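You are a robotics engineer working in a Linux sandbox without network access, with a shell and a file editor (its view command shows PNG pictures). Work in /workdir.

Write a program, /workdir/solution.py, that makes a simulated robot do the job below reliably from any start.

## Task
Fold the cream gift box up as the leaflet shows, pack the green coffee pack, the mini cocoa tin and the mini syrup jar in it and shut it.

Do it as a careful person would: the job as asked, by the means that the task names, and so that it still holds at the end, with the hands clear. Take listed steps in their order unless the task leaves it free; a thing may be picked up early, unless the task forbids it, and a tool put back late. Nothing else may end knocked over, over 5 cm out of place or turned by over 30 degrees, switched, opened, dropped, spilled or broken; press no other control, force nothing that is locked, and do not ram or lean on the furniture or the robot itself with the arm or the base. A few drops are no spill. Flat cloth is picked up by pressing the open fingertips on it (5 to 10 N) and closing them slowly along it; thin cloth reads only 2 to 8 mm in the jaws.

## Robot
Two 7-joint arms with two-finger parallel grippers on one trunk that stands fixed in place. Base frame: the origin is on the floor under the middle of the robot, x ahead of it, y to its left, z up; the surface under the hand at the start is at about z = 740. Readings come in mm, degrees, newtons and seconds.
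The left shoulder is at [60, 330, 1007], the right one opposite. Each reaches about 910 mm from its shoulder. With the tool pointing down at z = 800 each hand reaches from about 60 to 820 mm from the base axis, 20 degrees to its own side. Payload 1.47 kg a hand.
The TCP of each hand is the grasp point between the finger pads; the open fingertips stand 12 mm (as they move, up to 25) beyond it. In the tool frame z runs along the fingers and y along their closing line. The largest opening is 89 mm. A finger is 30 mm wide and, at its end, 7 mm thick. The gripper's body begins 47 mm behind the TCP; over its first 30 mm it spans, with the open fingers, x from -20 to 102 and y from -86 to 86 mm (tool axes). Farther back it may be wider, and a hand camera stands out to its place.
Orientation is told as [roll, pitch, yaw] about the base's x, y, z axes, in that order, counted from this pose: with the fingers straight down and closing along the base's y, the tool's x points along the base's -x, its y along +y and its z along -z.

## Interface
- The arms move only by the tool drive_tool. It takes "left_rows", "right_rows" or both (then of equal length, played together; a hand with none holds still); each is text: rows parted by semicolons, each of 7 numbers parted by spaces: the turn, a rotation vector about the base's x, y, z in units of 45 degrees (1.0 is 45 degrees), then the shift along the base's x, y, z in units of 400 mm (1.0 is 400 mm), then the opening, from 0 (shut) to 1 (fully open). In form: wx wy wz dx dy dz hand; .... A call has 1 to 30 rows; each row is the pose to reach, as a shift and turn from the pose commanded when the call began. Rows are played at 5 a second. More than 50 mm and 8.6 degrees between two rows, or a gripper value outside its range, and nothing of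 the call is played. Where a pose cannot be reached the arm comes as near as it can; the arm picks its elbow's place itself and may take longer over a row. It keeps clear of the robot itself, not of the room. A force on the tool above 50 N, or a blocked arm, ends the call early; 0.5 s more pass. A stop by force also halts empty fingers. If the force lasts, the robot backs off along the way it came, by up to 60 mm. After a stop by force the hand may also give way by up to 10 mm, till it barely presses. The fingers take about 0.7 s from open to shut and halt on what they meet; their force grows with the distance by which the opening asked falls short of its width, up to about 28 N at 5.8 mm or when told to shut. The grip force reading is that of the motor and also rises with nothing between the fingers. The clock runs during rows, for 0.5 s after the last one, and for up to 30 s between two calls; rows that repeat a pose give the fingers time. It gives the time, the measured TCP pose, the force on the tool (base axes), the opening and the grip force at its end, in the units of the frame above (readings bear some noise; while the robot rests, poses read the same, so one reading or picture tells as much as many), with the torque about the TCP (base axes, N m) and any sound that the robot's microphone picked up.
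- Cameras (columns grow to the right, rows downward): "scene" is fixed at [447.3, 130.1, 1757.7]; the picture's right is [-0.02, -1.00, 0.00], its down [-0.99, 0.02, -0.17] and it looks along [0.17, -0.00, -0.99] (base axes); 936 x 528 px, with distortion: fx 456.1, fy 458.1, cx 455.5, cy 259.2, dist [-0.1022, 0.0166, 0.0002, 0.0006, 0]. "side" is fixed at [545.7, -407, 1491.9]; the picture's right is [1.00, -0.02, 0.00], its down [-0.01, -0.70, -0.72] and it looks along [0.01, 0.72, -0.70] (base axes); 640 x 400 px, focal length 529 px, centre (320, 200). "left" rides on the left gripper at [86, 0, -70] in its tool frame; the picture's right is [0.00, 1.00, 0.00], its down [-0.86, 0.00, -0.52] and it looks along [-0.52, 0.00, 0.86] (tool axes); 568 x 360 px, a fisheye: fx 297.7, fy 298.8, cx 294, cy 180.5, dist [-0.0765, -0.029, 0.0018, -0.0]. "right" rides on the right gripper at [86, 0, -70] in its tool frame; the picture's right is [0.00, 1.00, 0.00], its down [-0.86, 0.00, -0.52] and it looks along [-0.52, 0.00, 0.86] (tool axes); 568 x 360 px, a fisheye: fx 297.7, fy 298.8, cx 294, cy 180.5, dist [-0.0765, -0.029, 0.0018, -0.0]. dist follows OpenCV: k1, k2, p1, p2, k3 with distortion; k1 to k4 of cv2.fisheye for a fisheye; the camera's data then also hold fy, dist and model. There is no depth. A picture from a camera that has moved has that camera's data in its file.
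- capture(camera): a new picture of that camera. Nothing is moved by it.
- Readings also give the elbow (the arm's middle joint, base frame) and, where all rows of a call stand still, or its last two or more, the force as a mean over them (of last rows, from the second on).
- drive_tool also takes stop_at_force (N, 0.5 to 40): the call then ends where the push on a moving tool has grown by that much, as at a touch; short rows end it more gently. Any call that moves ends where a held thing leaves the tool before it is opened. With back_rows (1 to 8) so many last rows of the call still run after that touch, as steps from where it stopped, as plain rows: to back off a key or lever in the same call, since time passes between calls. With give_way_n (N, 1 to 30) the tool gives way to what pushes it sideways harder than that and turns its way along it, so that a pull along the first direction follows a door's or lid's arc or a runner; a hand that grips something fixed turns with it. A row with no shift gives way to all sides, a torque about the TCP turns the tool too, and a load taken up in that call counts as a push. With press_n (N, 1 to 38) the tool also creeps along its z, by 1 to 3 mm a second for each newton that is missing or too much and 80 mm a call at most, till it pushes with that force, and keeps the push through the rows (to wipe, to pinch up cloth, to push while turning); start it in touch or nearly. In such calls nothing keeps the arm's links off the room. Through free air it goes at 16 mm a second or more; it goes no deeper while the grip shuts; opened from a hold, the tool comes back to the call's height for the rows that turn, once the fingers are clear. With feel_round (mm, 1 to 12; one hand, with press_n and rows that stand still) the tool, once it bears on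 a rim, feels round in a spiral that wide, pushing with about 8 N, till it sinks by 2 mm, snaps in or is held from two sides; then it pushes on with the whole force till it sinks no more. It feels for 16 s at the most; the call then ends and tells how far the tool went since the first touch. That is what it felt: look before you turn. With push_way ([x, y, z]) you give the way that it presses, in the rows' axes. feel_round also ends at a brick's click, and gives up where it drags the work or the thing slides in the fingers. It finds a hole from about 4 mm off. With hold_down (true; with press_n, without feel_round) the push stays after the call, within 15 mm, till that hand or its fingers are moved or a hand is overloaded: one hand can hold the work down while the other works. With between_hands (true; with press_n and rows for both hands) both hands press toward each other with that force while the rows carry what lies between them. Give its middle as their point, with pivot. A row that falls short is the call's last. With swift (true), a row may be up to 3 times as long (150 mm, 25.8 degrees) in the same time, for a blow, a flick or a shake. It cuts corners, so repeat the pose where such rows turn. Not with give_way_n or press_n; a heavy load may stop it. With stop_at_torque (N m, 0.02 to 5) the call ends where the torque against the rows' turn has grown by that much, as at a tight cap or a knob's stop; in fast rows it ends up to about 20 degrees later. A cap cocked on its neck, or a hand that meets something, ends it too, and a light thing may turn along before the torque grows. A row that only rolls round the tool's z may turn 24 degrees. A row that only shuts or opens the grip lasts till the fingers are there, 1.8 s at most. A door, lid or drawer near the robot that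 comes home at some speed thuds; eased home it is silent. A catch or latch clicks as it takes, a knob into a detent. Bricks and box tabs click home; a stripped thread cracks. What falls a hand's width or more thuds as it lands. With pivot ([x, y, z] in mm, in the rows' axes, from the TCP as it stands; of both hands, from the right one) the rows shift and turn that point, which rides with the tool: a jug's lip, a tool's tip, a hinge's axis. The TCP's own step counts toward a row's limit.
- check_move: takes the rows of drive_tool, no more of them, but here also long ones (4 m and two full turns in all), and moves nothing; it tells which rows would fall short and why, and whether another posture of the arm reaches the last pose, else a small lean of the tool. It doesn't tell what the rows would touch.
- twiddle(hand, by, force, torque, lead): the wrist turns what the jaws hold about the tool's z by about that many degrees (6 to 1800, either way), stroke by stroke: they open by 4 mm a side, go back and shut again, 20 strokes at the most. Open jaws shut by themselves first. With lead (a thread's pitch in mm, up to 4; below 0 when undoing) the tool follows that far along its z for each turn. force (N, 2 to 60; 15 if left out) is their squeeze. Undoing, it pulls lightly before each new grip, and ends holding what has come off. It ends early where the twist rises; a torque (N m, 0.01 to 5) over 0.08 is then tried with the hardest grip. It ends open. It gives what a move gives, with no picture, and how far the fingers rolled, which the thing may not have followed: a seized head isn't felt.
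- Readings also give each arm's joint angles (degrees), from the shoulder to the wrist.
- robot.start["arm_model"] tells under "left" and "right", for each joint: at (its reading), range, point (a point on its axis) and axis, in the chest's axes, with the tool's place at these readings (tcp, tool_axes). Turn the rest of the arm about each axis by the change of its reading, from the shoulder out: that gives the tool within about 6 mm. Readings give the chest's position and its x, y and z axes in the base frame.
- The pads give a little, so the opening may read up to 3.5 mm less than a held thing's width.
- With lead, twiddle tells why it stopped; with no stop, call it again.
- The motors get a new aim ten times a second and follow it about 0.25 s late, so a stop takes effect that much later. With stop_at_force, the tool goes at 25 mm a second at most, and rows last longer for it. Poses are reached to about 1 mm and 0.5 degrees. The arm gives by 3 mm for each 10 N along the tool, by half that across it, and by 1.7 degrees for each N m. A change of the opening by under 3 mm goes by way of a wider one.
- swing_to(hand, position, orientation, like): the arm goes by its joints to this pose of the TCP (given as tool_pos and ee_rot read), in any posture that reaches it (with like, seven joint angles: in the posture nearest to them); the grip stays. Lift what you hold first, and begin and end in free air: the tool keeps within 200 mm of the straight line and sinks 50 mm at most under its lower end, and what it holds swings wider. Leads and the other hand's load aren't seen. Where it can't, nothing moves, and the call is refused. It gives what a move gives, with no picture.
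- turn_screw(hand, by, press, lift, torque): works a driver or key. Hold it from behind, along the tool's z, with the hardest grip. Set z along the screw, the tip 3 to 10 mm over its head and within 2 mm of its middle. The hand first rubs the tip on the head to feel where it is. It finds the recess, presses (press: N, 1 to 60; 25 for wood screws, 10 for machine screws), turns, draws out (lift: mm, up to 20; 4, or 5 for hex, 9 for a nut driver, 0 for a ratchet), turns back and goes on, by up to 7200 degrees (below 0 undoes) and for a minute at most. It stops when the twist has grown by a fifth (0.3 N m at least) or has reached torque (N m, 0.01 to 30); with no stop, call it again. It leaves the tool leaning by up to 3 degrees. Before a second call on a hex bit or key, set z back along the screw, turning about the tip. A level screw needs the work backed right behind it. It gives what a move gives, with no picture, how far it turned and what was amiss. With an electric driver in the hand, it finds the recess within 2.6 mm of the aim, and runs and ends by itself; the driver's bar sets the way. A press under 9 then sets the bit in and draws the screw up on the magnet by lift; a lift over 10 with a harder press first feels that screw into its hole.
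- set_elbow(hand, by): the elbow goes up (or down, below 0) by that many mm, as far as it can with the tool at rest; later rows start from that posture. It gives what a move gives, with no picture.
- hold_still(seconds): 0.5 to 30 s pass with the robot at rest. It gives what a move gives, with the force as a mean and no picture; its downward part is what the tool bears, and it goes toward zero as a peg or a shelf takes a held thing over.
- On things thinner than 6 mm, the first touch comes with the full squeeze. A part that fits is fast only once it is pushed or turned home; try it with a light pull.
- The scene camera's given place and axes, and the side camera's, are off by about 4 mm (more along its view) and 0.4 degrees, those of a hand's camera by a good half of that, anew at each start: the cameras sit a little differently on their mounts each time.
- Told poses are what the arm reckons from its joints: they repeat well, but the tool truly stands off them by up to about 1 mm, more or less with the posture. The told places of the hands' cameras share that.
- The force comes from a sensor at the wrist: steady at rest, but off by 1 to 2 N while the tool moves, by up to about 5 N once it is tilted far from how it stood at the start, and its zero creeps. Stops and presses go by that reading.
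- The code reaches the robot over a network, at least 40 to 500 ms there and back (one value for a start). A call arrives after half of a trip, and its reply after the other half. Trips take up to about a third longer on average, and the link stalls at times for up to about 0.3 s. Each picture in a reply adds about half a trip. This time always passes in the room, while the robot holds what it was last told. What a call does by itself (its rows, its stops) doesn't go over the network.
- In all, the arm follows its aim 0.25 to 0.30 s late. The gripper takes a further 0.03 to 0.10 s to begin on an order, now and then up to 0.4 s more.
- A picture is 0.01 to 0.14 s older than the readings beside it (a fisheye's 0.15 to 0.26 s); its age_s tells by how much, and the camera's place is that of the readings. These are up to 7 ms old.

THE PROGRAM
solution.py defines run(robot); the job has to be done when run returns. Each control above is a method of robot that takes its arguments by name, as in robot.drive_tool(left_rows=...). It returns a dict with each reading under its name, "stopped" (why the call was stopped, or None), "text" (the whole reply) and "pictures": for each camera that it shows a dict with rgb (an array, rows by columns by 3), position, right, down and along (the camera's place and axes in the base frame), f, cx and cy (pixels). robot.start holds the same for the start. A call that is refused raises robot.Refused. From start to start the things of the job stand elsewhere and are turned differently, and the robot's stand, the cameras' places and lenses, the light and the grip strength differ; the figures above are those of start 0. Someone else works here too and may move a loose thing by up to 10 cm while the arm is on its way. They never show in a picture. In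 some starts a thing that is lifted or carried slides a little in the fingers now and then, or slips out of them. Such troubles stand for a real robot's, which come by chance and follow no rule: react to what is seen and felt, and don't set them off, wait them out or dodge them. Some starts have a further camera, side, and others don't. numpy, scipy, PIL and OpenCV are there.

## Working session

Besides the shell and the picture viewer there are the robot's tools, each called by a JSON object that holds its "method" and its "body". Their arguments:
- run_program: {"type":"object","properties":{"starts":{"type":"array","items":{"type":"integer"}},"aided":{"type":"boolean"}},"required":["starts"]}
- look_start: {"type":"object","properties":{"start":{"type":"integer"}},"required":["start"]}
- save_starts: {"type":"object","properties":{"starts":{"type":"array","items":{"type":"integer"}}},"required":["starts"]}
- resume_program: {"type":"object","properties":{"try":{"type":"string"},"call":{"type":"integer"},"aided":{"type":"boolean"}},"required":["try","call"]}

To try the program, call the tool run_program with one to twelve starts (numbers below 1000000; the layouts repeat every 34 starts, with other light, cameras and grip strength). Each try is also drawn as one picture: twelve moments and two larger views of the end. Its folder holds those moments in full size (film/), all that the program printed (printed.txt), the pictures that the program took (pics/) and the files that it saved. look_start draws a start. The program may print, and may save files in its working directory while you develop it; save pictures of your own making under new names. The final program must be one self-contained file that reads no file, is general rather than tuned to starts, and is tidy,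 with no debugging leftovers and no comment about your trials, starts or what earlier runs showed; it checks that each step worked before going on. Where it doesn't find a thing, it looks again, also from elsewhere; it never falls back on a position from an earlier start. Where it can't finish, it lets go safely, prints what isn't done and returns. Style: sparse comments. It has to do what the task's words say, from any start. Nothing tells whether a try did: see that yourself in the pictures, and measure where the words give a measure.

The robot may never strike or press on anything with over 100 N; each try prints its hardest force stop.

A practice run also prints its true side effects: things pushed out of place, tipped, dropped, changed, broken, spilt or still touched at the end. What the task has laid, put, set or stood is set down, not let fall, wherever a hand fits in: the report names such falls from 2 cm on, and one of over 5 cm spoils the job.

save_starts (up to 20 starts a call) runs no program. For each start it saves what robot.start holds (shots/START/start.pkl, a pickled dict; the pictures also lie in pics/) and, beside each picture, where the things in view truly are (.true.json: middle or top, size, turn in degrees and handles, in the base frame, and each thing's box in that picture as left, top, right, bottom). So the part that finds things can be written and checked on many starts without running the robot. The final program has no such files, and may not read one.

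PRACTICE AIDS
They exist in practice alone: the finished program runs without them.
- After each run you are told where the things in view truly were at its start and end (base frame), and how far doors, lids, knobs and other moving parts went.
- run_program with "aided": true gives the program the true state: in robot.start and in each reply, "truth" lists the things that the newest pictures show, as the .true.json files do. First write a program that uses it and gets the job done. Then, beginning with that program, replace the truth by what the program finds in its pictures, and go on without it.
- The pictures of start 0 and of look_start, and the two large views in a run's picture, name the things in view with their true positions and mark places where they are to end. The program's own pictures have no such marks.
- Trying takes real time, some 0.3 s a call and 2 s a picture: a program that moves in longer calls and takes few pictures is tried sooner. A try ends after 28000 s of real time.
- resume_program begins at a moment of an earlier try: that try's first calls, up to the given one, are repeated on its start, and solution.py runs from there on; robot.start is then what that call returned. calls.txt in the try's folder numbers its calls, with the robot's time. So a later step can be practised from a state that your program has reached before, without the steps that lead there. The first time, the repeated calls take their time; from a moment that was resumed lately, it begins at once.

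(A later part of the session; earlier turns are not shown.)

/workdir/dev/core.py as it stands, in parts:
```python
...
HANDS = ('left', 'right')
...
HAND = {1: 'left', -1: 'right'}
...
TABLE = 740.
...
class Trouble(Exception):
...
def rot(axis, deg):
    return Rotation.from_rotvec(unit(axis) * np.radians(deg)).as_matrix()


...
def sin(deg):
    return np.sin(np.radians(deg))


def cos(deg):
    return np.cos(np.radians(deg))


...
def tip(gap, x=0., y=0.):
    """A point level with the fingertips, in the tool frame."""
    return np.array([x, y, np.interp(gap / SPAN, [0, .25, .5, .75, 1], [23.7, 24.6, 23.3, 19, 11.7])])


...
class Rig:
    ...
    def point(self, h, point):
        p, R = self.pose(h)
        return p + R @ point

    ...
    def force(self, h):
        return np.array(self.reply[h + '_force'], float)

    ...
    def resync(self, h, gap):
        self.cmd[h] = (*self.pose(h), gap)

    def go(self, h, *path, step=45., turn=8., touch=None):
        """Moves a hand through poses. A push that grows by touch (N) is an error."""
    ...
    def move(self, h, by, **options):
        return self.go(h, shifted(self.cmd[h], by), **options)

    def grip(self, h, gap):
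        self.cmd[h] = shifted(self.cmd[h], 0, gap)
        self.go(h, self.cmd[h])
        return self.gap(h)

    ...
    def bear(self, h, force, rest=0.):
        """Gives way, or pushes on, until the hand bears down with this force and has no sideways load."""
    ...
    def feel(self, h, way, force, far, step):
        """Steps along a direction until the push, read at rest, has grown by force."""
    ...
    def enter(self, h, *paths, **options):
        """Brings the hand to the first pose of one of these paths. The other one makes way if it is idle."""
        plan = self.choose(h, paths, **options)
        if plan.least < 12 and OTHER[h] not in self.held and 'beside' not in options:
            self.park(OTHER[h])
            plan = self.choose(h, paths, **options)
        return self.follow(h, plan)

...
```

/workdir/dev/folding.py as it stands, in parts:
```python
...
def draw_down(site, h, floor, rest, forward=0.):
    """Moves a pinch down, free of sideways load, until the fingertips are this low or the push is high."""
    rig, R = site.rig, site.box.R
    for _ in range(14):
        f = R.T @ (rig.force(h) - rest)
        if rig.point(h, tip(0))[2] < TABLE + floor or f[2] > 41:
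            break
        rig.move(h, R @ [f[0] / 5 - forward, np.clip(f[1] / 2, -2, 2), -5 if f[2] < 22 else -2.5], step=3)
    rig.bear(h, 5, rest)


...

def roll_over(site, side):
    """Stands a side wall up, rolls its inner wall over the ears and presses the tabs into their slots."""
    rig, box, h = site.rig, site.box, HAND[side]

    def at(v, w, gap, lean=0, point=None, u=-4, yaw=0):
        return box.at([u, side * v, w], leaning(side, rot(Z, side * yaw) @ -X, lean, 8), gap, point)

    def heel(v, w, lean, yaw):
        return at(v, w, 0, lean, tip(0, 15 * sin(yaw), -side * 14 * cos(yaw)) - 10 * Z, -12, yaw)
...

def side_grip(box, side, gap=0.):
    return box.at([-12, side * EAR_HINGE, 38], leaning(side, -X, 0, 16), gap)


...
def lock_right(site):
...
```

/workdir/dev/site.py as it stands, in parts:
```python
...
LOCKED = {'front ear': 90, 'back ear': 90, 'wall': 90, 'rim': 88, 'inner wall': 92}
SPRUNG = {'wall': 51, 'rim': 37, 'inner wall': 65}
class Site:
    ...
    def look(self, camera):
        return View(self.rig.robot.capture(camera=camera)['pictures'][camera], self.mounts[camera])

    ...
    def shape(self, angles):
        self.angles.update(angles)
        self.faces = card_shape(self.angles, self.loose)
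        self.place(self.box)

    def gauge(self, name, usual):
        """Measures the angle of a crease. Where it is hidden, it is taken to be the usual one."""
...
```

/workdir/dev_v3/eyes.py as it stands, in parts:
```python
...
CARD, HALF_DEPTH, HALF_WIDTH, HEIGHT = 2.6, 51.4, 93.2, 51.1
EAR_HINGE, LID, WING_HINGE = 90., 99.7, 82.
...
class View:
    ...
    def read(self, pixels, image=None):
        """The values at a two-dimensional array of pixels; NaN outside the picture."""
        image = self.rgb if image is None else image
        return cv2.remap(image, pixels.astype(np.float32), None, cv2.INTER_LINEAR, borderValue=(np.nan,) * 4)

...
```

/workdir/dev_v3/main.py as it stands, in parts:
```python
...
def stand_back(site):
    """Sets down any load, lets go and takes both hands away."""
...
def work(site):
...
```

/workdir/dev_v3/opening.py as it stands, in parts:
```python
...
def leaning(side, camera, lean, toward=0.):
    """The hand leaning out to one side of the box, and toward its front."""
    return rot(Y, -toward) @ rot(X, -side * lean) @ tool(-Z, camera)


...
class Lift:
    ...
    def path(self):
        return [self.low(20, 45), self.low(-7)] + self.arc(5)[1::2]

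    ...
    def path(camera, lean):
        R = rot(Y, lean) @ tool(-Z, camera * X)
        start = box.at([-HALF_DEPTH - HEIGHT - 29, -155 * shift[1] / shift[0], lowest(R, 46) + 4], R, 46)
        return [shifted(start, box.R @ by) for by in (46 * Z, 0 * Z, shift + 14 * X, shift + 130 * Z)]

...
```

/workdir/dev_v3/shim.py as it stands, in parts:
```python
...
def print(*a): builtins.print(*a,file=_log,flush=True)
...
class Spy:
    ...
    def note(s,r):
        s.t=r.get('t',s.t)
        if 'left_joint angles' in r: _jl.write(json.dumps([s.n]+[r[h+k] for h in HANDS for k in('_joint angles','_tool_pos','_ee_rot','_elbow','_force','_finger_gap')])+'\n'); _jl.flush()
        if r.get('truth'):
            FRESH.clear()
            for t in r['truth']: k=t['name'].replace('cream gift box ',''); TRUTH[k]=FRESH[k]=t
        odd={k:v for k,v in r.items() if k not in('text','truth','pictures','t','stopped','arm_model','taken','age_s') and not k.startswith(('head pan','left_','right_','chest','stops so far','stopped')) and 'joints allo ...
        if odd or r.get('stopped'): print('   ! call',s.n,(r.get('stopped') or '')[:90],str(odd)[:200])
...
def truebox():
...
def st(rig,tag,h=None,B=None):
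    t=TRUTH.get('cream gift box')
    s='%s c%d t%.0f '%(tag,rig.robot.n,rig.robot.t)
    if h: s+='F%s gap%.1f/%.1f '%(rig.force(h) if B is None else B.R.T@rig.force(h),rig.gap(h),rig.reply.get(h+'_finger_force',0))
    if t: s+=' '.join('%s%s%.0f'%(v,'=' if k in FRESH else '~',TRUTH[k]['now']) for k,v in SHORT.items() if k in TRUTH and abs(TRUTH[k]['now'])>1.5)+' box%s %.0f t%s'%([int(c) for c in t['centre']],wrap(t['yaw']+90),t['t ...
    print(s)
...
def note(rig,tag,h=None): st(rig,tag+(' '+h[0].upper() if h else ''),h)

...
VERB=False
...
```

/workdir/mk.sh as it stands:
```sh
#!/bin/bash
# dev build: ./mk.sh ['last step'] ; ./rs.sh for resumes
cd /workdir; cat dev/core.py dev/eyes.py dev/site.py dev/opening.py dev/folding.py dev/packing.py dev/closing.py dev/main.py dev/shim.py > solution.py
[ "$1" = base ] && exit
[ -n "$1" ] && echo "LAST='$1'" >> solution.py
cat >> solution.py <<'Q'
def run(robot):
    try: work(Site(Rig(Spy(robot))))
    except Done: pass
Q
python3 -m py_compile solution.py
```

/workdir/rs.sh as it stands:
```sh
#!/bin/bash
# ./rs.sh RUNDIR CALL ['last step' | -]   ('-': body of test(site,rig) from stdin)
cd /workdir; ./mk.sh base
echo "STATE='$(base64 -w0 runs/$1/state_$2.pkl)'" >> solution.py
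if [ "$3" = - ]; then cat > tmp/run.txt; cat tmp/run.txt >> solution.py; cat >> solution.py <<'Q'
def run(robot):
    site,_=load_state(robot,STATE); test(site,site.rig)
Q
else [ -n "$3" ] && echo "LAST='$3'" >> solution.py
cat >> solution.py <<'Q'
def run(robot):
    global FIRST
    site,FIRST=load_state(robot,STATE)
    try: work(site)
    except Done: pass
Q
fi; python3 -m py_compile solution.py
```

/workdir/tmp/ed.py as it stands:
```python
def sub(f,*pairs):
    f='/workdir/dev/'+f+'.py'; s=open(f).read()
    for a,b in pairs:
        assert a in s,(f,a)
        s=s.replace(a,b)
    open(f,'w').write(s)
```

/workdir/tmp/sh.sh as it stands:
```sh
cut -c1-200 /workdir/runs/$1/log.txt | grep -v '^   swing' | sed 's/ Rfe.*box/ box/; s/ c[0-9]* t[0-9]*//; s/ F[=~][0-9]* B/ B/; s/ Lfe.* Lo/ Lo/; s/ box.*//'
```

{"method": "resume_program", "body": {"try": "094_start224", "call": 322, "aided": true}}

```text
start 224: the program ran to its end; ended at 632 s after 56 calls; force stops 0; side effects: gift right front ear is still touched; gift right back ear is still touched; gift right side is still touched; picture: runs/097_start224/film.png
truly, at the start (base frame, mm): cream gift box middle [489.0, 233.0, 741.0], turned -70.0 degrees; green coffee pack middle [724.0, 505.0, 756.0], turned -91.0 degrees; cream gift box inside top [493.0, 234.0, 743.0], turned -70.0 degrees; mini cocoa tin middle [449.0, 559.0, 758.0], turned -128.0 degrees; mini syrup jar middle [541.0, 556.0, 760.0], turned -9.0 degrees; cream gift box right front ear middle [457.0, 101.0, 741.0], turned to -0.0 degrees (shut 90.0, open 0.0); cream gift box right wall top middle [540.0, 94.0, 741.0], turned to -0.0 degrees (shut 90.0, open 0.0); cream gift box right outer wall middle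 [530.0, 121.0, 741.0], turned to -0.0 degrees (shut 90.0, open 0.0); cream gift box right inner wall middle [550.0, 68.0, 741.0], turned to 0.0 degrees (shut 90.0, open 0.0); cream gift box front wall middle [417.0, 206.0, 741.0], turned to 0.0 degrees (shut 90.0, open 0.0); cream gift box right back ear middle [599.0, 153.0, 741.0], turned to 0.0 degrees (shut 90.0, open 0.0); cream gift box left inner wall middle [429.0, 398.0, 741.0], turned to 0.0 degrees (shut 90.0, open 0.0); cream gift box left wall top middle [439.0, 372.0, 741.0], turned to -0.0 degrees (shut 90.0, open 0.0); cream gift box back wall middle [562.0, 259.0, 741.0], turned to -0.0 degrees (shut 90.0, open 0.0); cream gift box left outer wall middle [449.0, 344.0, 741.0], turned to -0.0 degrees (shut 90.0, open 0.0); cream gift box right lid wing middle [668.0, 191.0, 741.0], turned to 0.0 degrees (shut 90.0, open 0.0)
truly, at the end (base frame, mm): cream gift box middle [468.0, 83.0, 742.0], turned -92.0 degrees; green coffee pack middle [724.0, 505.0, 756.0], turned -91.0 degrees; cream gift box inside top [472.0, 82.0, 743.0], turned -92.0 degrees; mini cocoa tin middle [449.0, 559.0, 758.0], turned -128.0 degrees; mini syrup jar middle [541.0, 556.0, 760.0], turned -9.0 degrees; cream gift box right front ear middle [437.0, -6.0, 765.0], turned to 90.4 degrees (shut 90.0, open 0.0); cream gift box right back ear middle [494.0, -8.0, 765.0], turned to 90.4 degrees (shut 90.0, open 0.0); cream gift box right outer wall middle [464.0, -34.0, 752.0], turned to 24.0 degrees (shut 90.0, open 0.0); cream gift box right wall top middle [464.0, -61.0, 764.0], turned to 1.0 degrees (shut 90.0, open 0.0); cream gift box left lid wing middle [521.0, 181.0, 844.0], turned to 0.6 degrees (shut 90.0, open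 0.0); cream gift box left inner wall middle [471.0, 182.0, 793.0], turned to 70.2 degrees (shut 90.0, open 0.0); cream gift box right inner wall middle [463.0, -86.0, 776.0], turned to 1.0 degrees (shut 90.0, open 0.0); cream gift box left wall top middle [472.0, 207.0, 785.0], turned to 48.3 degrees (shut 90.0, open 0.0); cream gift box right lid wing middle [516.0, -19.0, 843.0], turned to 0.1 degrees (shut 90.0, open 0.0); cream gift box left front ear middle [442.0, 174.0, 765.0], turned to 87.7 degrees (shut 90.0, open 0.0); cream gift box front wall middle [417.0, 84.0, 767.0], turned to 91.8 degrees (shut 90.0, open 0.0)
truly, parts that move: cream gift box right front ear turns from 90 (shut) to 0 (open) degrees: -0 at the start, -0 to 90.6 on the way, 90.4 at the end; cream gift box right wall top turns from 90 (shut) to 0 (open) degrees: -0 at the start, -0 to 1.1 on the way, 1 at the end; cream gift box right outer wall turns from 90 (shut) to 0 (open) degrees: -0 at the start, -0 to 26.9 on the way, 24 at the end; cream gift box right inner wall turns from 90 (shut) to 0 (open) degrees: 0 at the start, 0 to 1.1 on the way, 1 at the end; cream gift box front wall turns from 90 (shut) to 0 (open) degrees: 0 at the start, 0 to 91.8 on the way, 91.8 at the end; cream gift box right back ear turns from 90 (shut) to 0 (open) degrees: 0 at the start, 0 to 90.6 on the way, 90.4 at the end; cream gift box left inner wall turns from 90 (shut) to 0 (open) degrees: 0 at the start, 0 to 111.1 on the way, 70.2 at the end; cream gift box left wall top turns from 90 (shut) to 0 (open) degrees: -0 at the start, -0 to 91.1 on the way, 48.3 at the end
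```

```bash
cd /workdir && tmp/sh.sh 097_start224 | head -40
```

```text
plan 0 least 30 swing L F[-0.8 -0.1 -0.4] gap30.3/0.0 B~62 Lo~88 Lt=37 Li=70
(160, 70, 50) w69.9 F[0.7 0.4 0.9] gap0.0/18.7 B~90 Lo=51 Lt=37 Li=70
(134, 46, 50) w45.8 F[0.8 0.2 0.5] gap0.0/18.2 B~90 Lo=51 Lt=37 Li=70
(118, 53, 50) w53.3 F[1.4 1.1 1.5] gap0.0/18.8 B~90 Lo=63 Lt=37 Li=70
(104, 57, 48) w57.4 F[0.2 0.9 1.2] gap0.0/18.8 B~90 Lo=78 Lt=37 Li=70
(94, 57, 45) w57.7 F[1.2 1.1 2.5] gap0.0/18.4 B~90 Lo=88 Lt=38 Li=70
(91, 55, 30) w56.3 F[0.7 2.5 2.6] gap0.0/18.6 B~90 Lo=90 Lt=48 Li=70
(90, 53, 15) w55.7 F[-1.3  2.8  7.5] gap0.0/18.3 B~90 Lo=90 Lt=66 Li=70
(89.5, 51, 5) w55.3 F[-3.4  3.9 11. ] gap0.0/18.2 B~90 Lo=90 Lt=80 Li=70
(89, 48.5, 0) w54.4 F[-3.1  4.9 12.8] gap0.0/18.1 B~90 Lo=90 Lt=88 Li=70
(88.5, 47, -6) w54.5 F[-5.4  5.4 18. ] gap0.0/18.3 B~90 Lo=90 Lt=91 Li=68
off w110.3 F[ 0.   0.4 -0.3] gap0.0/19.1 B=90 Lo~90 Lt=48 Li=68
plan 0 least 27 swing L F[ 0.   0.4 -0.3] gap0.0/19.1 B=90 Lo~90 Lt=48 Li=68
down w18.5 F[-0.6 -0.6  0.2] gap31.2/0.4 B~90 Lo=87 Lt=62 Li=92
10 w18.3 F[ 0.3 -1.4 -0.7] gap10.5/0.7 B~90 Lo=90 Lt=69 Li=111
pinch w17.8 F[-0.9 -2.6 -0.3] gap9.3/15.2 B~90 Lo=90 Lt=69 Li=111
bears lag 5 L F[ 0.5 -1.1  6.6] gap9.3/5.8 B~90 Lo=90 Lt=70 Li=110
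drawn w7.8 F[ 0.5 -1.1  6.6] gap9.3/5.8 B~90 Lo=90 Lt=70 Li=110
16 w7.9 F[ 0.  -0.6 -0.5] gap15.9/0.0 B~90 Lo=90 Lt=69 Li=107
out w66.8 F[-0.4 -0.1 -0.7] gap30.0/0.2 B~90 Lo=52 Lt=48 Li=70
bears lag 14 L F[-2.3 -0.2 24.2] gap0.0/17.9 B~90 Lo=51 Lt=49 Li=73
pressed w55.4 F[-2.3 -0.2 24.2] gap0.0/17.9 B~90 Lo=51 Lt=49 Li=74
end w100.0 F[-0.4  0.1 -0.5] gap0.0/18.7 B~90 Lo~51 Lt=48 Li=70
```

```bash
cd /workdir && grep '^down' runs/097_start224/log.txt | cut -c1-40; cat > tmp/t1.txt <<'P'
def test(site,rig):
    global VERB
    for h in HANDS: rig.resync(h, 31 if h=='left' else 0)
    rig.held={'right':('pair of ears',1.5)}
    site.look('scene'); site.look('left')
    box=site.box=truebox(); side=1; h='left'
    def at(v, w, gap, lean=0, point=None, u=-4, yaw=0):
        return box.at([u, side * v, w], leaning(side, rot(Z, side * yaw) @ -X, lean, 8), gap, point)
    def show(tag):
        site.look('left'); st(rig,tag+' w%.1f'%(rig.point(h,tip(0))[2]-TABLE),h)
    rest=rig.force(h)
    rig.go(h, *[at(EAR_HINGE - .25 * (gap - 10), 18, gap) for gap in (28, 28, 20, 20, 14, 14)], step=4); show('14')
    rig.go(h, at(89.5,18,12), at(89.5,38,12), step=6); show('up')
    rig.grip(h,0); show('pinch')
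    for _ in range(16):
        f = box.R.T @ (rig.force(h) - rest)
        if rig.point(h, tip(0))[2] < TABLE + 11 or f[2] > 38: break
        rig.move(h, box.R @ [f[0] / 5, np.clip(f[1] / 2, -2, 2), -5 if f[2] < 22 else -2.5], step=3); show('draw')
    rig.bear(h,5,rest); show('bear')
    rig.grip(h, 16); show('16')
    rig.go(h, at(89, 16, 30), at(89, 66, 30), step=15); show('out')
    rig.grip(h,0); rest=rig.force(h); rig.go(h, at(89, 60, 0), step=10)
    if rig.feel(h, -Z, 3, 8, 2): rig.bear(h,28,rest)
    show('pressed')
    rig.go(h, at(89, 64, 0), at(89, 100, 0), step=15); show('end')
P
(cat tmp/t1.txt) | ./rs.sh 093_start224 177 -; echo $((322-177+$(grep '^down' runs/097_start224/log.txt | grep -o ' c[0-9]*' | tr -d ' c')))
```

```text
down w18.5 c210 t608 F[-0.6 -0.6  0.2] g
355
```

{"method": "resume_program", "body": {"try": "097_start224", "call": 355, "aided": true}}

```text
start 224: the program ran to its end; ended at 649 s after 54 calls; force stops 0; side effects: gift right front ear is still touched; gift right back ear is still touched; gift right side is still touched; picture: runs/098_start224/film.png
truly, at the start (base frame, mm): cream gift box middle [489.0, 233.0, 741.0], turned -70.0 degrees; green coffee pack middle [724.0, 505.0, 756.0], turned -91.0 degrees; cream gift box inside top [493.0, 234.0, 743.0], turned -70.0 degrees; mini cocoa tin middle [449.0, 559.0, 758.0], turned -128.0 degrees; mini syrup jar middle [541.0, 556.0, 760.0], turned -9.0 degrees; cream gift box right front ear middle [457.0, 101.0, 741.0], turned to -0.0 degrees (shut 90.0, open 0.0); cream gift box right wall top middle [540.0, 94.0, 741.0], turned to -0.0 degrees (shut 90.0, open 0.0); cream gift box right outer wall middle [530.0, 121.0, 741.0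], turned to -0.0 degrees (shut 90.0, open 0.0); cream gift box right inner wall middle [550.0, 68.0, 741.0], turned to 0.0 degrees (shut 90.0, open 0.0); cream gift box front wall middle [417.0, 206.0, 741.0], turned to 0.0 degrees (shut 90.0, open 0.0); cream gift box right back ear middle [599.0, 153.0, 741.0], turned to 0.0 degrees (shut 90.0, open 0.0); cream gift box left inner wall middle [429.0, 398.0, 741.0], turned to 0.0 degrees (shut 90.0, open 0.0); cream gift box left wall top middle [439.0, 372.0, 741.0], turned to -0.0 degrees (shut 90.0, open 0.0); cream gift box back wall middle [562.0, 259.0, 741.0], turned to -0.0 degrees (shut 90.0, open 0.0); cream gift box left outer wall middle [449.0, 344.0, 741.0], turned to -0.0 degrees (shut 90.0, open 0.0); cream gift box right lid wing middle [668.0, 191.0, 741.0], turned to 0.0 degrees (shut 90.0, open 0.0)
truly, at the end (base frame, mm): cream gift box middle [468.0, 83.0, 742.0], turned -92.0 degrees; green coffee pack middle [724.0, 505.0, 756.0], turned -91.0 degrees; cream gift box inside top [472.0, 82.0, 743.0], turned -92.0 degrees; mini cocoa tin middle [449.0, 559.0, 758.0], turned -128.0 degrees; mini syrup jar middle [541.0, 556.0, 760.0], turned -9.0 degrees; cream gift box right front ear middle [437.0, -6.0, 765.0], turned to 90.4 degrees (shut 90.0, open 0.0); cream gift box right back ear middle [494.0, -8.0, 765.0], turned to 90.4 degrees (shut 90.0, open 0.0); cream gift box right outer wall middle [464.0, -34.0, 752.0], turned to 24.0 degrees (shut 90.0, open 0.0); cream gift box right wall top middle [464.0, -61.0, 764.0], turned to 1.0 degrees (shut 90.0, open 0.0); cream gift box left lid wing middle [522.0, 181.0, 844.0], turned to 0.6 degrees (shut 90.0, open 0.0); cream gift box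 left wall top middle [471.0, 173.0, 793.0], turned to 92.8 degrees (shut 90.0, open 0.0); cream gift box right inner wall middle [463.0, -86.0, 776.0], turned to 1.0 degrees (shut 90.0, open 0.0); cream gift box right lid wing middle [516.0, -20.0, 843.0], turned to 0.1 degrees (shut 90.0, open 0.0); cream gift box left inner wall middle [471.0, 169.0, 768.0], turned to 86.4 degrees (shut 90.0, open 0.0); cream gift box left outer wall middle [471.0, 176.0, 768.0], turned to 89.5 degrees (shut 90.0, open 0.0); cream gift box front wall middle [417.0, 84.0, 767.0], turned to 91.5 degrees (shut 90.0, open 0.0)
truly, parts that move: cream gift box right front ear turns from 90 (shut) to 0 (open) degrees: -0 at the start, -0 to 90.6 on the way, 90.4 at the end; cream gift box right wall top turns from 90 (shut) to 0 (open) degrees: -0 at the start, -0 to 1.1 on the way, 1 at the end; cream gift box right outer wall turns from 90 (shut) to 0 (open) degrees: -0 at the start, -0 to 26.9 on the way, 24 at the end; cream gift box right inner wall turns from 90 (shut) to 0 (open) degrees: 0 at the start, 0 to 1.1 on the way, 1 at the end; cream gift box front wall turns from 90 (shut) to 0 (open) degrees: 0 at the start, 0 to 91.5 on the way, 91.5 at the end; cream gift box right back ear turns from 90 (shut) to 0 (open) degrees: 0 at the start, 0 to 90.6 on the way, 90.4 at the end; cream gift box left inner wall turns from 90 (shut) to 0 (open) degrees: 0 at the start, 0 to 113.7 on the way, 86.4 at the end; cream gift box left wall top turns from 90 (shut) to 0 (open) degrees: -0 at the start, -0 to 94.2 on the way, 92.8 at the end
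```

```bash
cd /workdir && tmp/sh.sh 098_start224 | head -40
```

```text
14 w18.6 F[-0.6 -1.  -1.1] gap14.7/0.4 B~62 Lo=90 Lt=66 Li=108
up w38.4 F[-0.4 -2.5 -1.2] gap12.0/0.5 B~62 Lo=89 Lt=64 Li=108
pinch w38.3 F[-0.3  1.5 -0.5] gap9.3/23.8 B~62 Lo=90 Lt=66 Li=114
draw w37.0 F[-3.   1.8  6.9] gap9.3/24.0 B~62 Lo=90 Lt=66 Li=114
draw w37.0 F[-6.8 -0.1 18.5] gap9.3/23.5 B~62 Lo=90 Lt=66 Li=113
draw w35.0 F[-5.3  0.3 25.3] gap9.3/24.2 B~62 Lo=90 Lt=69 Li=111
draw w33.3 F[-4.  -1.  25.3] gap9.3/24.1 B~62 Lo=90 Lt=70 Li=111
draw w31.5 F[-1.7 -0.3 25.6] gap9.3/23.9 B~62 Lo=90 Lt=70 Li=110
draw w29.1 F[-1.4  0.  25.7] gap9.3/23.7 B~62 Lo=90 Lt=70 Li=110
draw w26.9 F[-0.4 -0.3 25.8] gap9.3/23.9 B~62 Lo=90 Lt=71 Li=110
draw w24.4 F[ 0.2 -0.7 25.6] gap9.3/24.0 B~62 Lo=90 Lt=71 Li=109
draw w20.8 F[-1.3  0.3 25.9] gap9.3/23.8 B~62 Lo=90 Lt=71 Li=109
draw w18.9 F[-0.3 -0.8 25.7] gap9.3/23.5 B~62 Lo=90 Lt=73 Li=107
draw w17.1 F[ 0.  -0.7 25.6] gap9.3/23.8 B~62 Lo=90 Lt=75 Li=106
draw w14.0 F[-0.2 -0.5 25.9] gap9.3/23.4 B~62 Lo=90 Lt=77 Li=104
draw w11.8 F[ 0.5 -0.3 25.2] gap9.3/23.7 B~62 Lo=90 Lt=79 Li=101
   ! call 212  {'heard': 'click'}
draw w8.8 F[-1.8  0.  25.7] gap9.3/23.1 B~62 Lo=90 Lt=80 Li=100
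bears lag 4 L F[-1.1 -1.3  5.2] gap9.3/24.0 B~62 Lo=90 Lt=80 Li=100
bear w8.7 F[-1.1 -1.3  5.2] gap9.3/24.0 B~62 Lo=90 Lt=80 Li=100
16 w8.9 F[-0.6  0.  -0.6] gap16.5/0.0 B~62 Lo=90 Lt=80 Li=99
out w66.2 F[-0.4 -0.1 -0.5] gap30.3/0.1 B~62 Lo=90 Lt=80 Li=99
bears lag 13 L F[-2.1  0.2 25.5] gap0.0/18.1 B~62 Lo=90 Lt=94 Li=86
pressed w55.6 F[-2.1  0.2 25.5] gap0.0/18.1 B~62 Lo=90 Lt=94 Li=86
end w100.6 F[-0.4  0.  -0.8] gap0.0/17.5 B~62 Lo=90 Lt=93 Li=86
```

```bash
cd /workdir && python3 - <<'P'
import sys
sys.path.insert(0,'tmp')
from ed import sub
sub('folding',("""        paths = map(from_sprung, (28, 22)) if h + ' rim' in site.angles else map(from_flat, (70, 0, 90))
""","""        creased = h + ' rim' in site.angles
        paths = map(from_sprung, (28, 22)) if creased else map(from_flat, (70, 0, 90))
"""),
("""            draw_down(site, h, 13, rest)
        note(rig, 'drawn', h)
""","""            draw_down(site, h, 13, rest)
            # Worked creases no longer drive the tabs in, so the pads drag the inner wall down.
            for stroke in range(4 * creased):
                if rig.clicks == clicks:
                    rig.grip(h, 11)
                    rig.go(h, at(EAR_HINGE, 39, 11), step=6)
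                    note(rig, 'up', h)
                    rig.grip(h, 0)
                    draw_down(site, h, 12, rest)
        note(rig, 'drawn', h)
"""),
("if site.gauge('back', 86) > 80:","if site.gauge('back', 86) > 82:"))
P
cat > tmp/t2.txt <<'P'
def test(site,rig):
    global draw_down, FIRST, LAST
    real=draw_down; n=[0]
    def staged(site,h,floor,rest,forward=0.):
        if h=='right' and not n[0]:
            n[0]=1; floor=13.5
        real(site,h,floor,rest,forward)
        site.look('left'); st(rig,'tip %.1f'%(rig.point(h,tip(0))[2]-TABLE),h)
    draw_down=staged
    g=site.gauge
    site.gauge=lambda name,usual: max(g(name,usual),83) if usual==86 else g(name,usual)
    FIRST,LAST='lock the left wall','lock the right wall'
    try: work(site)
    except Done: pass
P
./rs.sh 093_start224 177 - < tmp/t2.txt
```

```text
(no output)
```

{"method": "resume_program", "body": {"try": "093_start224", "call": 177, "aided": true}}

```text
start 224: the program ran to its end; ended at 454 s after 79 calls; force stops 0; side effects: none; picture: runs/099_start224/film.png
truly, at the start (base frame, mm): cream gift box middle [489.0, 233.0, 741.0], turned -70.0 degrees; green coffee pack middle [724.0, 505.0, 756.0], turned -91.0 degrees; cream gift box inside top [493.0, 234.0, 743.0], turned -70.0 degrees; mini cocoa tin middle [449.0, 559.0, 758.0], turned -128.0 degrees; mini syrup jar middle [541.0, 556.0, 760.0], turned -9.0 degrees; cream gift box right front ear middle [457.0, 101.0, 741.0], turned to -0.0 degrees (shut 90.0, open 0.0); cream gift box right wall top middle [540.0, 94.0, 741.0], turned to -0.0 degrees (shut 90.0, open 0.0); cream gift box right outer wall middle [530.0, 121.0, 741.0], turned to -0.0 degrees (shut 90.0, open 0.0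); cream gift box right inner wall middle [550.0, 68.0, 741.0], turned to 0.0 degrees (shut 90.0, open 0.0); cream gift box front wall middle [417.0, 206.0, 741.0], turned to 0.0 degrees (shut 90.0, open 0.0); cream gift box right back ear middle [599.0, 153.0, 741.0], turned to 0.0 degrees (shut 90.0, open 0.0); cream gift box left inner wall middle [429.0, 398.0, 741.0], turned to 0.0 degrees (shut 90.0, open 0.0); cream gift box left wall top middle [439.0, 372.0, 741.0], turned to -0.0 degrees (shut 90.0, open 0.0); cream gift box back wall middle [562.0, 259.0, 741.0], turned to -0.0 degrees (shut 90.0, open 0.0); cream gift box left outer wall middle [449.0, 344.0, 741.0], turned to -0.0 degrees (shut 90.0, open 0.0); cream gift box right lid wing middle [668.0, 191.0, 741.0], turned to 0.0 degrees (shut 90.0, open 0.0)
truly, at the end (base frame, mm): cream gift box middle [468.0, 83.0, 741.0], turned -91.0 degrees; green coffee pack middle [724.0, 505.0, 756.0], turned -91.0 degrees; cream gift box inside top [472.0, 83.0, 743.0], turned -91.0 degrees; mini cocoa tin middle [449.0, 559.0, 758.0], turned -128.0 degrees; mini syrup jar middle [541.0, 556.0, 760.0], turned -9.0 degrees; cream gift box left wall top middle [470.0, 173.0, 793.0], turned to 82.9 degrees (shut 90.0, open 0.0); cream gift box left front ear middle [437.0, 174.0, 768.0], turned to 89.4 degrees (shut 90.0, open 0.0); cream gift box left inner wall middle [470.0, 170.0, 769.0], turned to 96.2 degrees (shut 90.0, open 0.0); cream gift box left lid wing middle [533.0, 182.0, 843.0], turned to 0.7 degrees (shut 90.0, open 0.0); cream gift box left outer wall middle [470.0, 177.0, 767.0], turned to 89.4 degrees (shut 90.0, open 0.0); cream gift box front wall middle [414.0, 84.0, 767.0], turned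 to 83.0 degrees (shut 90.0, open 0.0); cream gift box lid middle [532.0, 82.0, 842.0], turned to 0.0 degrees (shut 90.0, open 0.0); cream gift box tuck flap middle [541.0, 82.0, 913.0], turned to -0.4 degrees (shut 90.0, open 0.0); cream gift box back wall middle [523.0, 82.0, 767.0], turned to 83.1 degrees (shut 90.0, open 0.0); cream gift box right wall top middle [467.0, -7.0, 793.0], turned to 82.5 degrees (shut 90.0, open 0.0); cream gift box right inner wall middle [467.0, -3.0, 769.0], turned to 96.7 degrees (shut 90.0, open 0.0)
truly, parts that move: cream gift box right front ear turns from 90 (shut) to 0 (open) degrees: -0 at the start, -0 to 93.6 on the way, 89.3 at the end; cream gift box right wall top turns from 90 (shut) to 0 (open) degrees: -0 at the start, -0 to 88.3 on the way, 82.5 at the end; cream gift box right outer wall turns from 90 (shut) to 0 (open) degrees: -0 at the start, -0 to 90.5 on the way, 89.4 at the end; cream gift box right inner wall turns from 90 (shut) to 0 (open) degrees: 0 at the start, 0 to 109 on the way, 96.7 at the end; cream gift box front wall turns from 90 (shut) to 0 (open) degrees: 0 at the start, 0 to 91.2 on the way, 83 at the end; cream gift box right back ear turns from 90 (shut) to 0 (open) degrees: 0 at the start, 0 to 93.2 on the way, 89.4 at the end; cream gift box left inner wall turns from 90 (shut) to 0 (open) degrees: 0 at the start, 0 to 110.2 on the way, 96.2 at the end; cream gift box left wall top turns from 90 (shut) to 0 (open) degrees: -0 at the start, -0 to 84.8 on the way, 82.9 at the end
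```

```bash
cd /workdir && sed 's/ c[0-9]* t[0-9]*//; s/ F[=~][0-9]* B/ B/; s/ Lfe.* Lo/ Lo/; s/ Rfe.* Ro/ Ro/; s/ box.* t/ t/' runs/099_start224/log.txt | grep -v '^   swing\|^bears\|^plan\|^let go' | cut -c1-130 | head -60
```

```text
== lock the left wall B=62 Lo=32 Ro=35 t1
locate [468.9  83.6] -0.7 share 0.55/0.55 B=62 Lo=32 Ro=35 t1
take pair of ears R F[-0.2 -0.7  0.1] gap3.3/21.6 B~62 Lo=32 Ro=35 t1
tip 10.8 F[0.1 0.8 7.5] gap3.3/21.0 B~62 Lo=27 Ro=35 t0
ears R F[0.1 0.8 7.5] gap3.3/21.0 B~62 Lo=27 Ro=35 t0
gauge back 81 (64/1) B~62 Lo=27 Ro=35 t0
gauge front 90 (3/0) B=82 Lo~28 Ro=35 t0
down L F[-0.3 -1.1  1. ] gap36.0/0.4 B~82 Lo=90 Lt=79 Li=74 Ro=35 t0
squeezed L F[-0.4  1.3 -0.4] gap9.6/6.0 B~82 Lo=90 Lt=70 Li=110 Ro=35 t0
tip 12.7 F[-0.6 -0.8  7.1] gap9.3/7.0 B~82 Lo=90 Lt=71 Li=109 Ro=35 t0
drawn L F[-0.6 -0.8  7.1] gap9.3/7.0 B~82 Lo=90 Lt=71 Li=109 Ro=35 t0
   ! call 216  {'heard': 'click'}
rim at 56.1 L F[-2.8 -0.8 26.3] gap0.0/18.3 B~82 Lo=89 Lt=85 Li=94 Ro=35 t0
== lock the right wall B~82 Lo=89 Lt=85 Li=94 Ro=35 t0
locate [468.7  83.3] -0.9 share 0.32/0.32 B~82 Lo=89 Lt=85 Li=94 Ro=35 t0
take side wall L F[-0.3 -2.7 -0.3] gap9.6/23.8 B~83 Lo=90 Lt=85 Li=96 Ro=35 t0
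locate [469.4  83.8] -1.0 share 0.47/0.46 B~83 Lo=90 Lt=85 Li=96 Ro~16 t0
down R F[0.7 1.  2.4] gap36.3/0.6 B~83 Lo=90 Lt=84 Li=96 Ro=88 Rt=88 Ri=62 t0
squeezed R F[-0.6 -2.1  1.3] gap9.6/6.3 B~83 Lo=90 Lt=84 Li=96 Ro=90 Rt=71 Ri=109 t0
tip 9.8 F[0.1 0.7 8.5] gap9.6/7.1 B~83 Lo=90 Lt=84 Li=96 Ro=90 Rt=78 Ri=102 t0
drawn R F[0.1 0.7 8.5] gap9.6/7.1 B~83 Lo=90 Lt=84 Li=96 Ro=90 Rt=78 Ri=102 t0
   ! call 246  {'heard': 'click'}
rim at 56.6 R F[-1.9 -1.5 18.5] gap0.0/18.4 B~83 Lo=90 Lt=84 Li=96 Ro=90 Rt=82 Ri=97 t0
```

```bash
cd /workdir && cat > tmp/t3.txt <<'P'
def test(site,rig):
    global draw_down
    for h in HANDS: rig.resync(h, 0)
    rig.held={'right':('pair of ears',1.5)}
    site.look('scene'); site.look('left')
    site.box=truebox(); site.loose.add('left wall')
    site.shape({'back':81,'left wall':51,'left rim':37,'left inner wall':65})
    real=draw_down
    def staged(site,h,floor,rest,forward=0.):
        real(site,h,floor,rest,forward)
        site.look('left'); st(rig,'tip %.1f'%(rig.point(h,tip(0))[2]-TABLE),h)
    draw_down=staged
    roll_over(site,1); lock_right(site)
P
./rs.sh 093_start224 177 - < tmp/t3.txt
cat > tmp/sh.sh <<'P'
sed 's/ c[0-9]* t[0-9]*//; s/ F[=~][0-9]* B/ B/; s/ Lfe.* Lo/ Lo/; s/ Rfe.* Ro/ Ro/; s/ box.* t/ t/' /workdir/runs/$1/log.txt | grep -v '^   swing\|^bears\|^plan\|^let go' | cut -c1-130
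P
```

```text
(no output)
```

{"method": "resume_program", "body": {"try": "094_start224", "call": 222, "aided": true}}

```text
start 224: the program crashed; ended at 625 s after 199 calls; force stops 0; side effects: gift right front ear is still touched; gift right back ear is still touched; picture: runs/100_start224/film.png
truly, at the start (base frame, mm): cream gift box middle [489.0, 233.0, 741.0], turned -70.0 degrees; green coffee pack middle [724.0, 505.0, 756.0], turned -91.0 degrees; cream gift box inside top [493.0, 234.0, 743.0], turned -70.0 degrees; mini cocoa tin middle [449.0, 559.0, 758.0], turned -128.0 degrees; mini syrup jar middle [541.0, 556.0, 760.0], turned -9.0 degrees; cream gift box right front ear middle [457.0, 101.0, 741.0], turned to -0.0 degrees (shut 90.0, open 0.0); cream gift box right wall top middle [540.0, 94.0, 741.0], turned to -0.0 degrees (shut 90.0, open 0.0); cream gift box right outer wall middle [530.0, 121.0, 741.0], turned to -0.0 degrees (shut 90.0, open 0.0); cream gift box right inner wall middle [550.0, 68.0, 741.0], turned to 0.0 degrees (shut 90.0, open 0.0); cream gift box front wall middle [417.0, 206.0, 741.0], turned to 0.0 degrees (shut 90.0, open 0.0); cream gift box right back ear middle [599.0, 153.0, 741.0], turned to 0.0 degrees (shut 90.0, open 0.0); cream gift box left inner wall middle [429.0, 398.0, 741.0], turned to 0.0 degrees (shut 90.0, open 0.0); cream gift box left wall top middle [439.0, 372.0, 741.0], turned to -0.0 degrees (shut 90.0, open 0.0); cream gift box back wall middle [562.0, 259.0, 741.0], turned to -0.0 degrees (shut 90.0, open 0.0); cream gift box left outer wall middle [449.0, 344.0, 741.0], turned to -0.0 degrees (shut 90.0, open 0.0); cream gift box right lid wing middle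 [668.0, 191.0, 741.0], turned to 0.0 degrees (shut 90.0, open 0.0)
truly, at the end (base frame, mm): cream gift box middle [470.0, 81.0, 741.0], turned -91.0 degrees; green coffee pack middle [724.0, 505.0, 756.0], turned -91.0 degrees; cream gift box inside top [474.0, 81.0, 743.0], turned -91.0 degrees; mini cocoa tin middle [449.0, 559.0, 758.0], turned -128.0 degrees; mini syrup jar middle [541.0, 556.0, 760.0], turned -9.0 degrees; cream gift box right front ear middle [439.0, -9.0, 766.0], turned to 89.8 degrees (shut 90.0, open 0.0); cream gift box right outer wall middle [468.0, -34.0, 756.0], turned to 33.6 degrees (shut 90.0, open 0.0); cream gift box right back ear middle [500.0, -10.0, 768.0], turned to 89.9 degrees (shut 90.0, open 0.0); cream gift box right wall top middle [467.0, -58.0, 772.0], turned to 1.0 degrees (shut 90.0, open 0.0); cream gift box left inner wall middle [471.0, 182.0, 796.0], turned to 72.1 degrees (shut 90.0, open 0.0); cream gift box right inner wall middle [467.0, -81.0, 788.0], turned to 1.0 degrees (shut 90.0, open 0.0); cream gift box left lid wing middle [535.0, 180.0, 843.0], turned to 0.6 degrees (shut 90.0, open 0.0); cream gift box left wall top middle [472.0, 205.0, 785.0], turned to 38.1 degrees (shut 90.0, open 0.0); cream gift box right lid wing middle [532.0, -21.0, 843.0], turned to 0.1 degrees (shut 90.0, open 0.0); cream gift box left front ear middle [442.0, 172.0, 766.0], turned to 86.6 degrees (shut 90.0, open 0.0); cream gift box front wall middle [418.0, 82.0, 767.0], turned to 90.3 degrees (shut 90.0, open 0.0)
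truly, parts that move: cream gift box right front ear turns from 90 (shut) to 0 (open) degrees: -0 at the start, -0 to 93.3 on the way, 89.8 at the end; cream gift box right wall top turns from 90 (shut) to 0 (open) degrees: -0 at the start, -0 to 1.3 on the way, 1 at the end; cream gift box right outer wall turns from 90 (shut) to 0 (open) degrees: -0 at the start, -0 to 34.9 on the way, 33.6 at the end; cream gift box right inner wall turns from 90 (shut) to 0 (open) degrees: 0 at the start, 0 to 1.4 on the way, 1 at the end; cream gift box front wall turns from 90 (shut) to 0 (open) degrees: 0 at the start, 0 to 92.1 on the way, 90.3 at the end; cream gift box right back ear turns from 90 (shut) to 0 (open) degrees: 0 at the start, 0 to 92.8 on the way, 89.9 at the end; cream gift box left inner wall turns from 90 (shut) to 0 (open) degrees: 0 at the start, 0 to 122.3 on the way, 72.1 at the end; cream gift box left wall top turns from 90 (shut) to 0 (open) degrees: -0 at the start, -0 to 70.6 on the way, 38.1 at the end
Traceback (most recent call last):
  File "solution.py", line 1945, in run
    site,_=load_state(robot,STATE); test(site,site.rig)
                                    ~~~~^^^^^^^^^^^^^^^
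  File "solution.py", line 1943, in test
    roll_over(site,1); lock_right(site)
    ~~~~~~~~~^^^^^^^^
  File "solution.py", line 1440, in roll_over
    raise Trouble('the tabs of the %s wall did not click home' % h)
<run_path>.Trouble: the tabs of the left wall did not click home
```

```bash
cd /workdir && tmp/sh.sh 100_start224 | head -50
```

```text
down L F[ 0.  -0.8  0.6] gap31.2/0.2 B~84 Lo=88 Lt=51 Li=102 Ro=34 t0
squeezed L F[-1.1 -1.8 -0.5] gap9.6/8.1 B~84 Lo=90 Lt=58 Li=121 Ro=34 t0
tip 8.8 F[ 0.1 -0.9  6.4] gap9.6/8.0 B~84 Lo=90 Lt=61 Li=118 Ro=34 t0
up L F[-0.6 -2.2 -2. ] gap12.0/2.6 B~84 Lo=90 Lt=54 Li=118 Ro=34 t1
tip 10.8 F[-0.1 -0.8  6.9] gap9.3/23.2 B~84 Lo=90 Lt=68 Li=112 Ro=34 t0
up L F[-0.2 -2.5 -1.9] gap12.0/1.9 B~84 Lo=90 Lt=54 Li=116 Ro=34 t1
tip 10.3 F[-0.3  0.1  6.7] gap9.3/24.0 B~84 Lo=90 Lt=69 Li=111 Ro=34 t0
up L F[-0.4 -2.5 -0.2] gap12.0/1.2 B~84 Lo=90 Lt=56 Li=114 Ro=34 t1
tip 10.3 F[ 2.  -1.   5.3] gap9.3/23.8 B~84 Lo=90 Lt=69 Li=111 Ro=34 t0
up L F[-0.7 -2.6 -1.8] gap12.0/1.6 B~84 Lo=90 Lt=55 Li=116 Ro=34 t1
tip 10.3 F[ 1.6 -0.9  5.8] gap9.3/18.2 B~84 Lo=90 Lt=66 Li=114 Ro=34 t0
drawn L F[ 1.6 -0.9  5.8] gap9.3/18.2 B~84 Lo=90 Lt=66 Li=114 Ro=34 t0
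   ! call 273 stopped in row 1 (left hand): the held thing left the tool; the commanded pose is now the  {}
resync 0.9 L F[-0.1 -0.1 -0.3] gap0.0/19.6 B~84 Lo=35 Lt=41 Li=83 Ro=34 t0
rim at 56.3 L F[-1.5 -0.9 27. ] gap0.0/18.0 B~84 Lo=36 Lt=41 Li=84 Ro=34 t0
down L F[-0.6 -0.2  0.5] gap30.3/0.8 B~84 Lo=88 Lt=52 Li=101 Ro=34 t0
squeezed L F[-0.9 -1.5 -0.3] gap9.3/7.2 B~84 Lo=90 Lt=60 Li=120 Ro=34 t0
tip 12.8 F[-1.9  0.6  7.8] gap9.6/6.9 B~84 Lo=90 Lt=61 Li=118 Ro=34 t0
up L F[-0.7 -2.3 -1.7] gap11.7/1.4 B~84 Lo=90 Lt=56 Li=117 Ro=34 t1
tip 10.2 F[ 0.8 -0.6  8.4] gap9.3/24.5 B~84 Lo=90 Lt=71 Li=110 Ro=34 t0
up L F[-0.8 -2.6 -0.4] gap12.0/1.6 B~84 Lo=90 Lt=56 Li=115 Ro=34 t1
tip 9.6 F[-0.9 -0.6  6.9] gap9.3/16.4 B~84 Lo=90 Lt=66 Li=114 Ro=34 t0
up L F[-0.7 -2.9 -0.7] gap12.0/1.5 B~84 Lo=90 Lt=56 Li=115 Ro=34 t1
tip 10.3 F[ 0.9 -0.7  8.4] gap9.3/23.6 B~84 Lo=90 Lt=71 Li=110 Ro=34 t0
up L F[-0.7 -2.3 -0.4] gap12.0/2.1 B~84 Lo=90 Lt=57 Li=114 Ro=34 t1
tip 9.7 F[-1.  -1.1  7.7] gap9.3/23.1 B~84 Lo=90 Lt=70 Li=110 Ro=34 t0
drawn L F[-1.  -1.1  7.7] gap9.3/23.1 B~84 Lo=90 Lt=70 Li=110 Ro=34 t0
rim at 56.8 L F[-1.4 -1.5 24.8] gap0.0/18.1 B~84 Lo=55 Lt=38 Li=82 Ro=34 t0
```

```bash
cd /workdir && python3 - <<'P'
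s=open('dev/folding.py').read()
a=s.index('def roll_over(site, side):'); b=s.index('def side_grip(')
new='''def by_wall(box, side, v, w, gap, lean=0, point=None, u=-4, yaw=0):
    return box.at([u, side * v, w], leaning(side, rot(Z, side * yaw) @ -X, lean, 8), gap, point)


def roll_from_flat(box, side, yaw):
    """The shut fingers stand the side flap up and open as they push its inner wall over. They end astride the wall."""
    def heel(v, w, lean, yaw):
        return by_wall(box, side, v, w, 0, lean, tip(0, 15 * sin(yaw), -side * 14 * cos(yaw)) - 10 * Z, -12, yaw)

    def inner(v, w, lean, gap, u=-12, yaw=0):
        return by_wall(box, side, v, w, gap, lean, tip(gap, 0, -side * (gap / 2 + 3)), u, yaw)

    rise = [heel(HALF_WIDTH + r * cos(a), r * sin(a), lean, yaw * min(1, 1.4 - a / 100)) for a, r, lean in
            ((14, 130, 20), (18, 102, 24), (30, 98, 30), (45, 96, 34), (60, 96, 32), (75, 96, 28), (88, 96, 25))]
    over = [inner(90 - r * sin(a) + 5 * cos(a), 54 + r * cos(a), lean, gap, yaw=yaw * max(60 - a, 0) / 140)
            for a, r, lean, gap in ((20, 38, 20, 10), (40, 35, 15, 20), (60, 31, 10, 28), (80, 28, 5, 36))]
    return rise + over + [inner(63, 54, 0, 36), *[inner(63, w, 0, 36, -4) for w in (42, 30, 18)]]


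def roll_from_sprung(box, side, lean):
    """The same for a flap that has sprung open again: the outer finger stands it up."""
    def outer(v, w, lean, gap, u=-12):
        return by_wall(box, side, v, w, gap, lean, tip(gap, 0, side * gap / 2), u)

    rise = [outer(v, w, lean, 26 / sin(lean)) for v, w in ((190, 85), (158, 24), (130, 26), (116, 32), (106, 38), (96, 40))]
    return rise + [outer(96, 38, 10, 40), outer(97, 30, 0, 31, -4), outer(97, 18, 0, 31, -4)]


def flatten_rim(site, side):
    """Rolls the ends of the shut fingers over the rim of a flap that has sprung open, to crease it fully."""
    steps = ((175, 90, 45), (150, 36, 50), (134, 46, 50), (118, 53, 50), (104, 57, 48), (94, 57, 45), (91, 55, 30),
             (90, 53, 15), (89, 48.5, 0), (88.5, 47, -6), (92, 58, 0), (120, 75, 10), (120, 110, 10))
    paths = [[by_wall(site.box, side, v, w, 0, share * lean, yaw=90) for v, w, lean in steps] for share in (1, .8)]
    site.rig.go(HAND[side], *site.rig.enter(HAND[side], *paths).path, step=6, turn=5)


def roll_over(site, side):
    """Stands a side wall up, rolls its inner wall over the ears and presses the tabs into their slots."""
    rig, box, h = site.rig, site.box, HAND[side]
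    at, clicks = functools.partial(by_wall, box, side), rig.clicks
    for attempt in range(2):
        sprung = h + ' rim' in site.angles
        if sprung:
            flatten_rim(site, side)
            paths = [roll_from_sprung(box, side, lean) for lean in (28, 22)]
        else:
            paths = [roll_from_flat(box, side, yaw) for yaw in (70, 0, 90)]
        path = rig.enter(h, *paths, later=[at(89, 100, 0)]).path
        rig.go(h, *path[:-8], step=14)
        site.loose.add(h + ' wall')
        site.shape({h + ' ' + part: angle for part, angle in SPRUNG.items()})
        rig.go(h, *path[-8:], step=8)
        note(rig, 'down', h)
        rest = rig.force(h)
        rig.go(h, *[at(EAR_HINGE - .25 * (gap - 10), 18, gap) for gap in (28, 28, 20, 20, 14, 14, 10, 10)], step=4)
        if sprung:
            # Worked creases no longer drive the tabs in; it takes a long, firm stroke.
            rig.go(h, at(EAR_HINGE, 18, 12), at(EAR_HINGE, 42, 12), step=6)
        if rig.grip(h, 0 if sprung else 6.3) < 11.5:
            note(rig, 'squeezed', h)
            draw_down(site, h, 11 if sprung else 13, rest)
        note(rig, 'drawn', h)
        rig.grip(h, 16)
        rig.go(h, at(89, 16, 30), at(89, 66, 30), step=15)
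        rig.grip(h, 0)
        note(rig, 'let go', h)
        rest = rig.force(h)
        rig.go(h, at(89, 60, 0), step=10)
        if rig.feel(h, -Z, 3, 8, 2):
            rig.bear(h, 20 if rig.clicks > clicks else 28, rest)
        note(rig, 'rim at %.1f' % (rig.point(h, tip(0))[2] - TABLE), h)
        rig.go(h, at(89, 64, 0), at(89, 100, 0), step=15)
        if rig.clicks > clicks:
            site.loose.discard(h + ' wall')
            site.shape({h + ' ' + part: angle for part, angle in LOCKED.items()})
            return site.locked.add(h)
    raise Trouble('the tabs of the %s wall did not click home' % h)


'''
s=s[:a]+new+s[b:]
s=s.replace("""    for _ in range(14):
        f = R.T""","""    for _ in range(18):
        f = R.T""")
open('dev/folding.py','w').write(s)
P
cat > tmp/t3.txt <<'P'
def test(site,rig):
    global draw_down
    for h in HANDS: rig.resync(h, 0)
    rig.held={'right':('pair of ears',1.5)}
    site.look('scene'); site.look('left')
    site.box=truebox(); site.loose.add('left wall')
    site.shape({'back':81,'left wall':51,'left rim':37,'left inner wall':65})
    real=draw_down; n=[0]
    def staged(site,h,floor,rest,forward=0.):
        if h=='right' and not n[0]:
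            n[0]=1; rig.go(h,by_wall(site.box,-1,89,18,30),by_wall(site.box,-1,89,66,30),step=15); raise Trouble('staged')
        real(site,h,floor,rest,forward)
        site.look('left'); st(rig,'tip %.1f'%(rig.point(h,tip(0))[2]-TABLE),h)
    draw_down=staged
    try: roll_over(site,1)
    except Trouble as e: print(e); stand_back(site)
    global FIRST,LAST
    FIRST,LAST='lock the left wall','lock the right wall'
    try: work(site)
    except Done: pass
P
./rs.sh 093_start224 177 - < tmp/t3.txt
```

```text
(no output)
```

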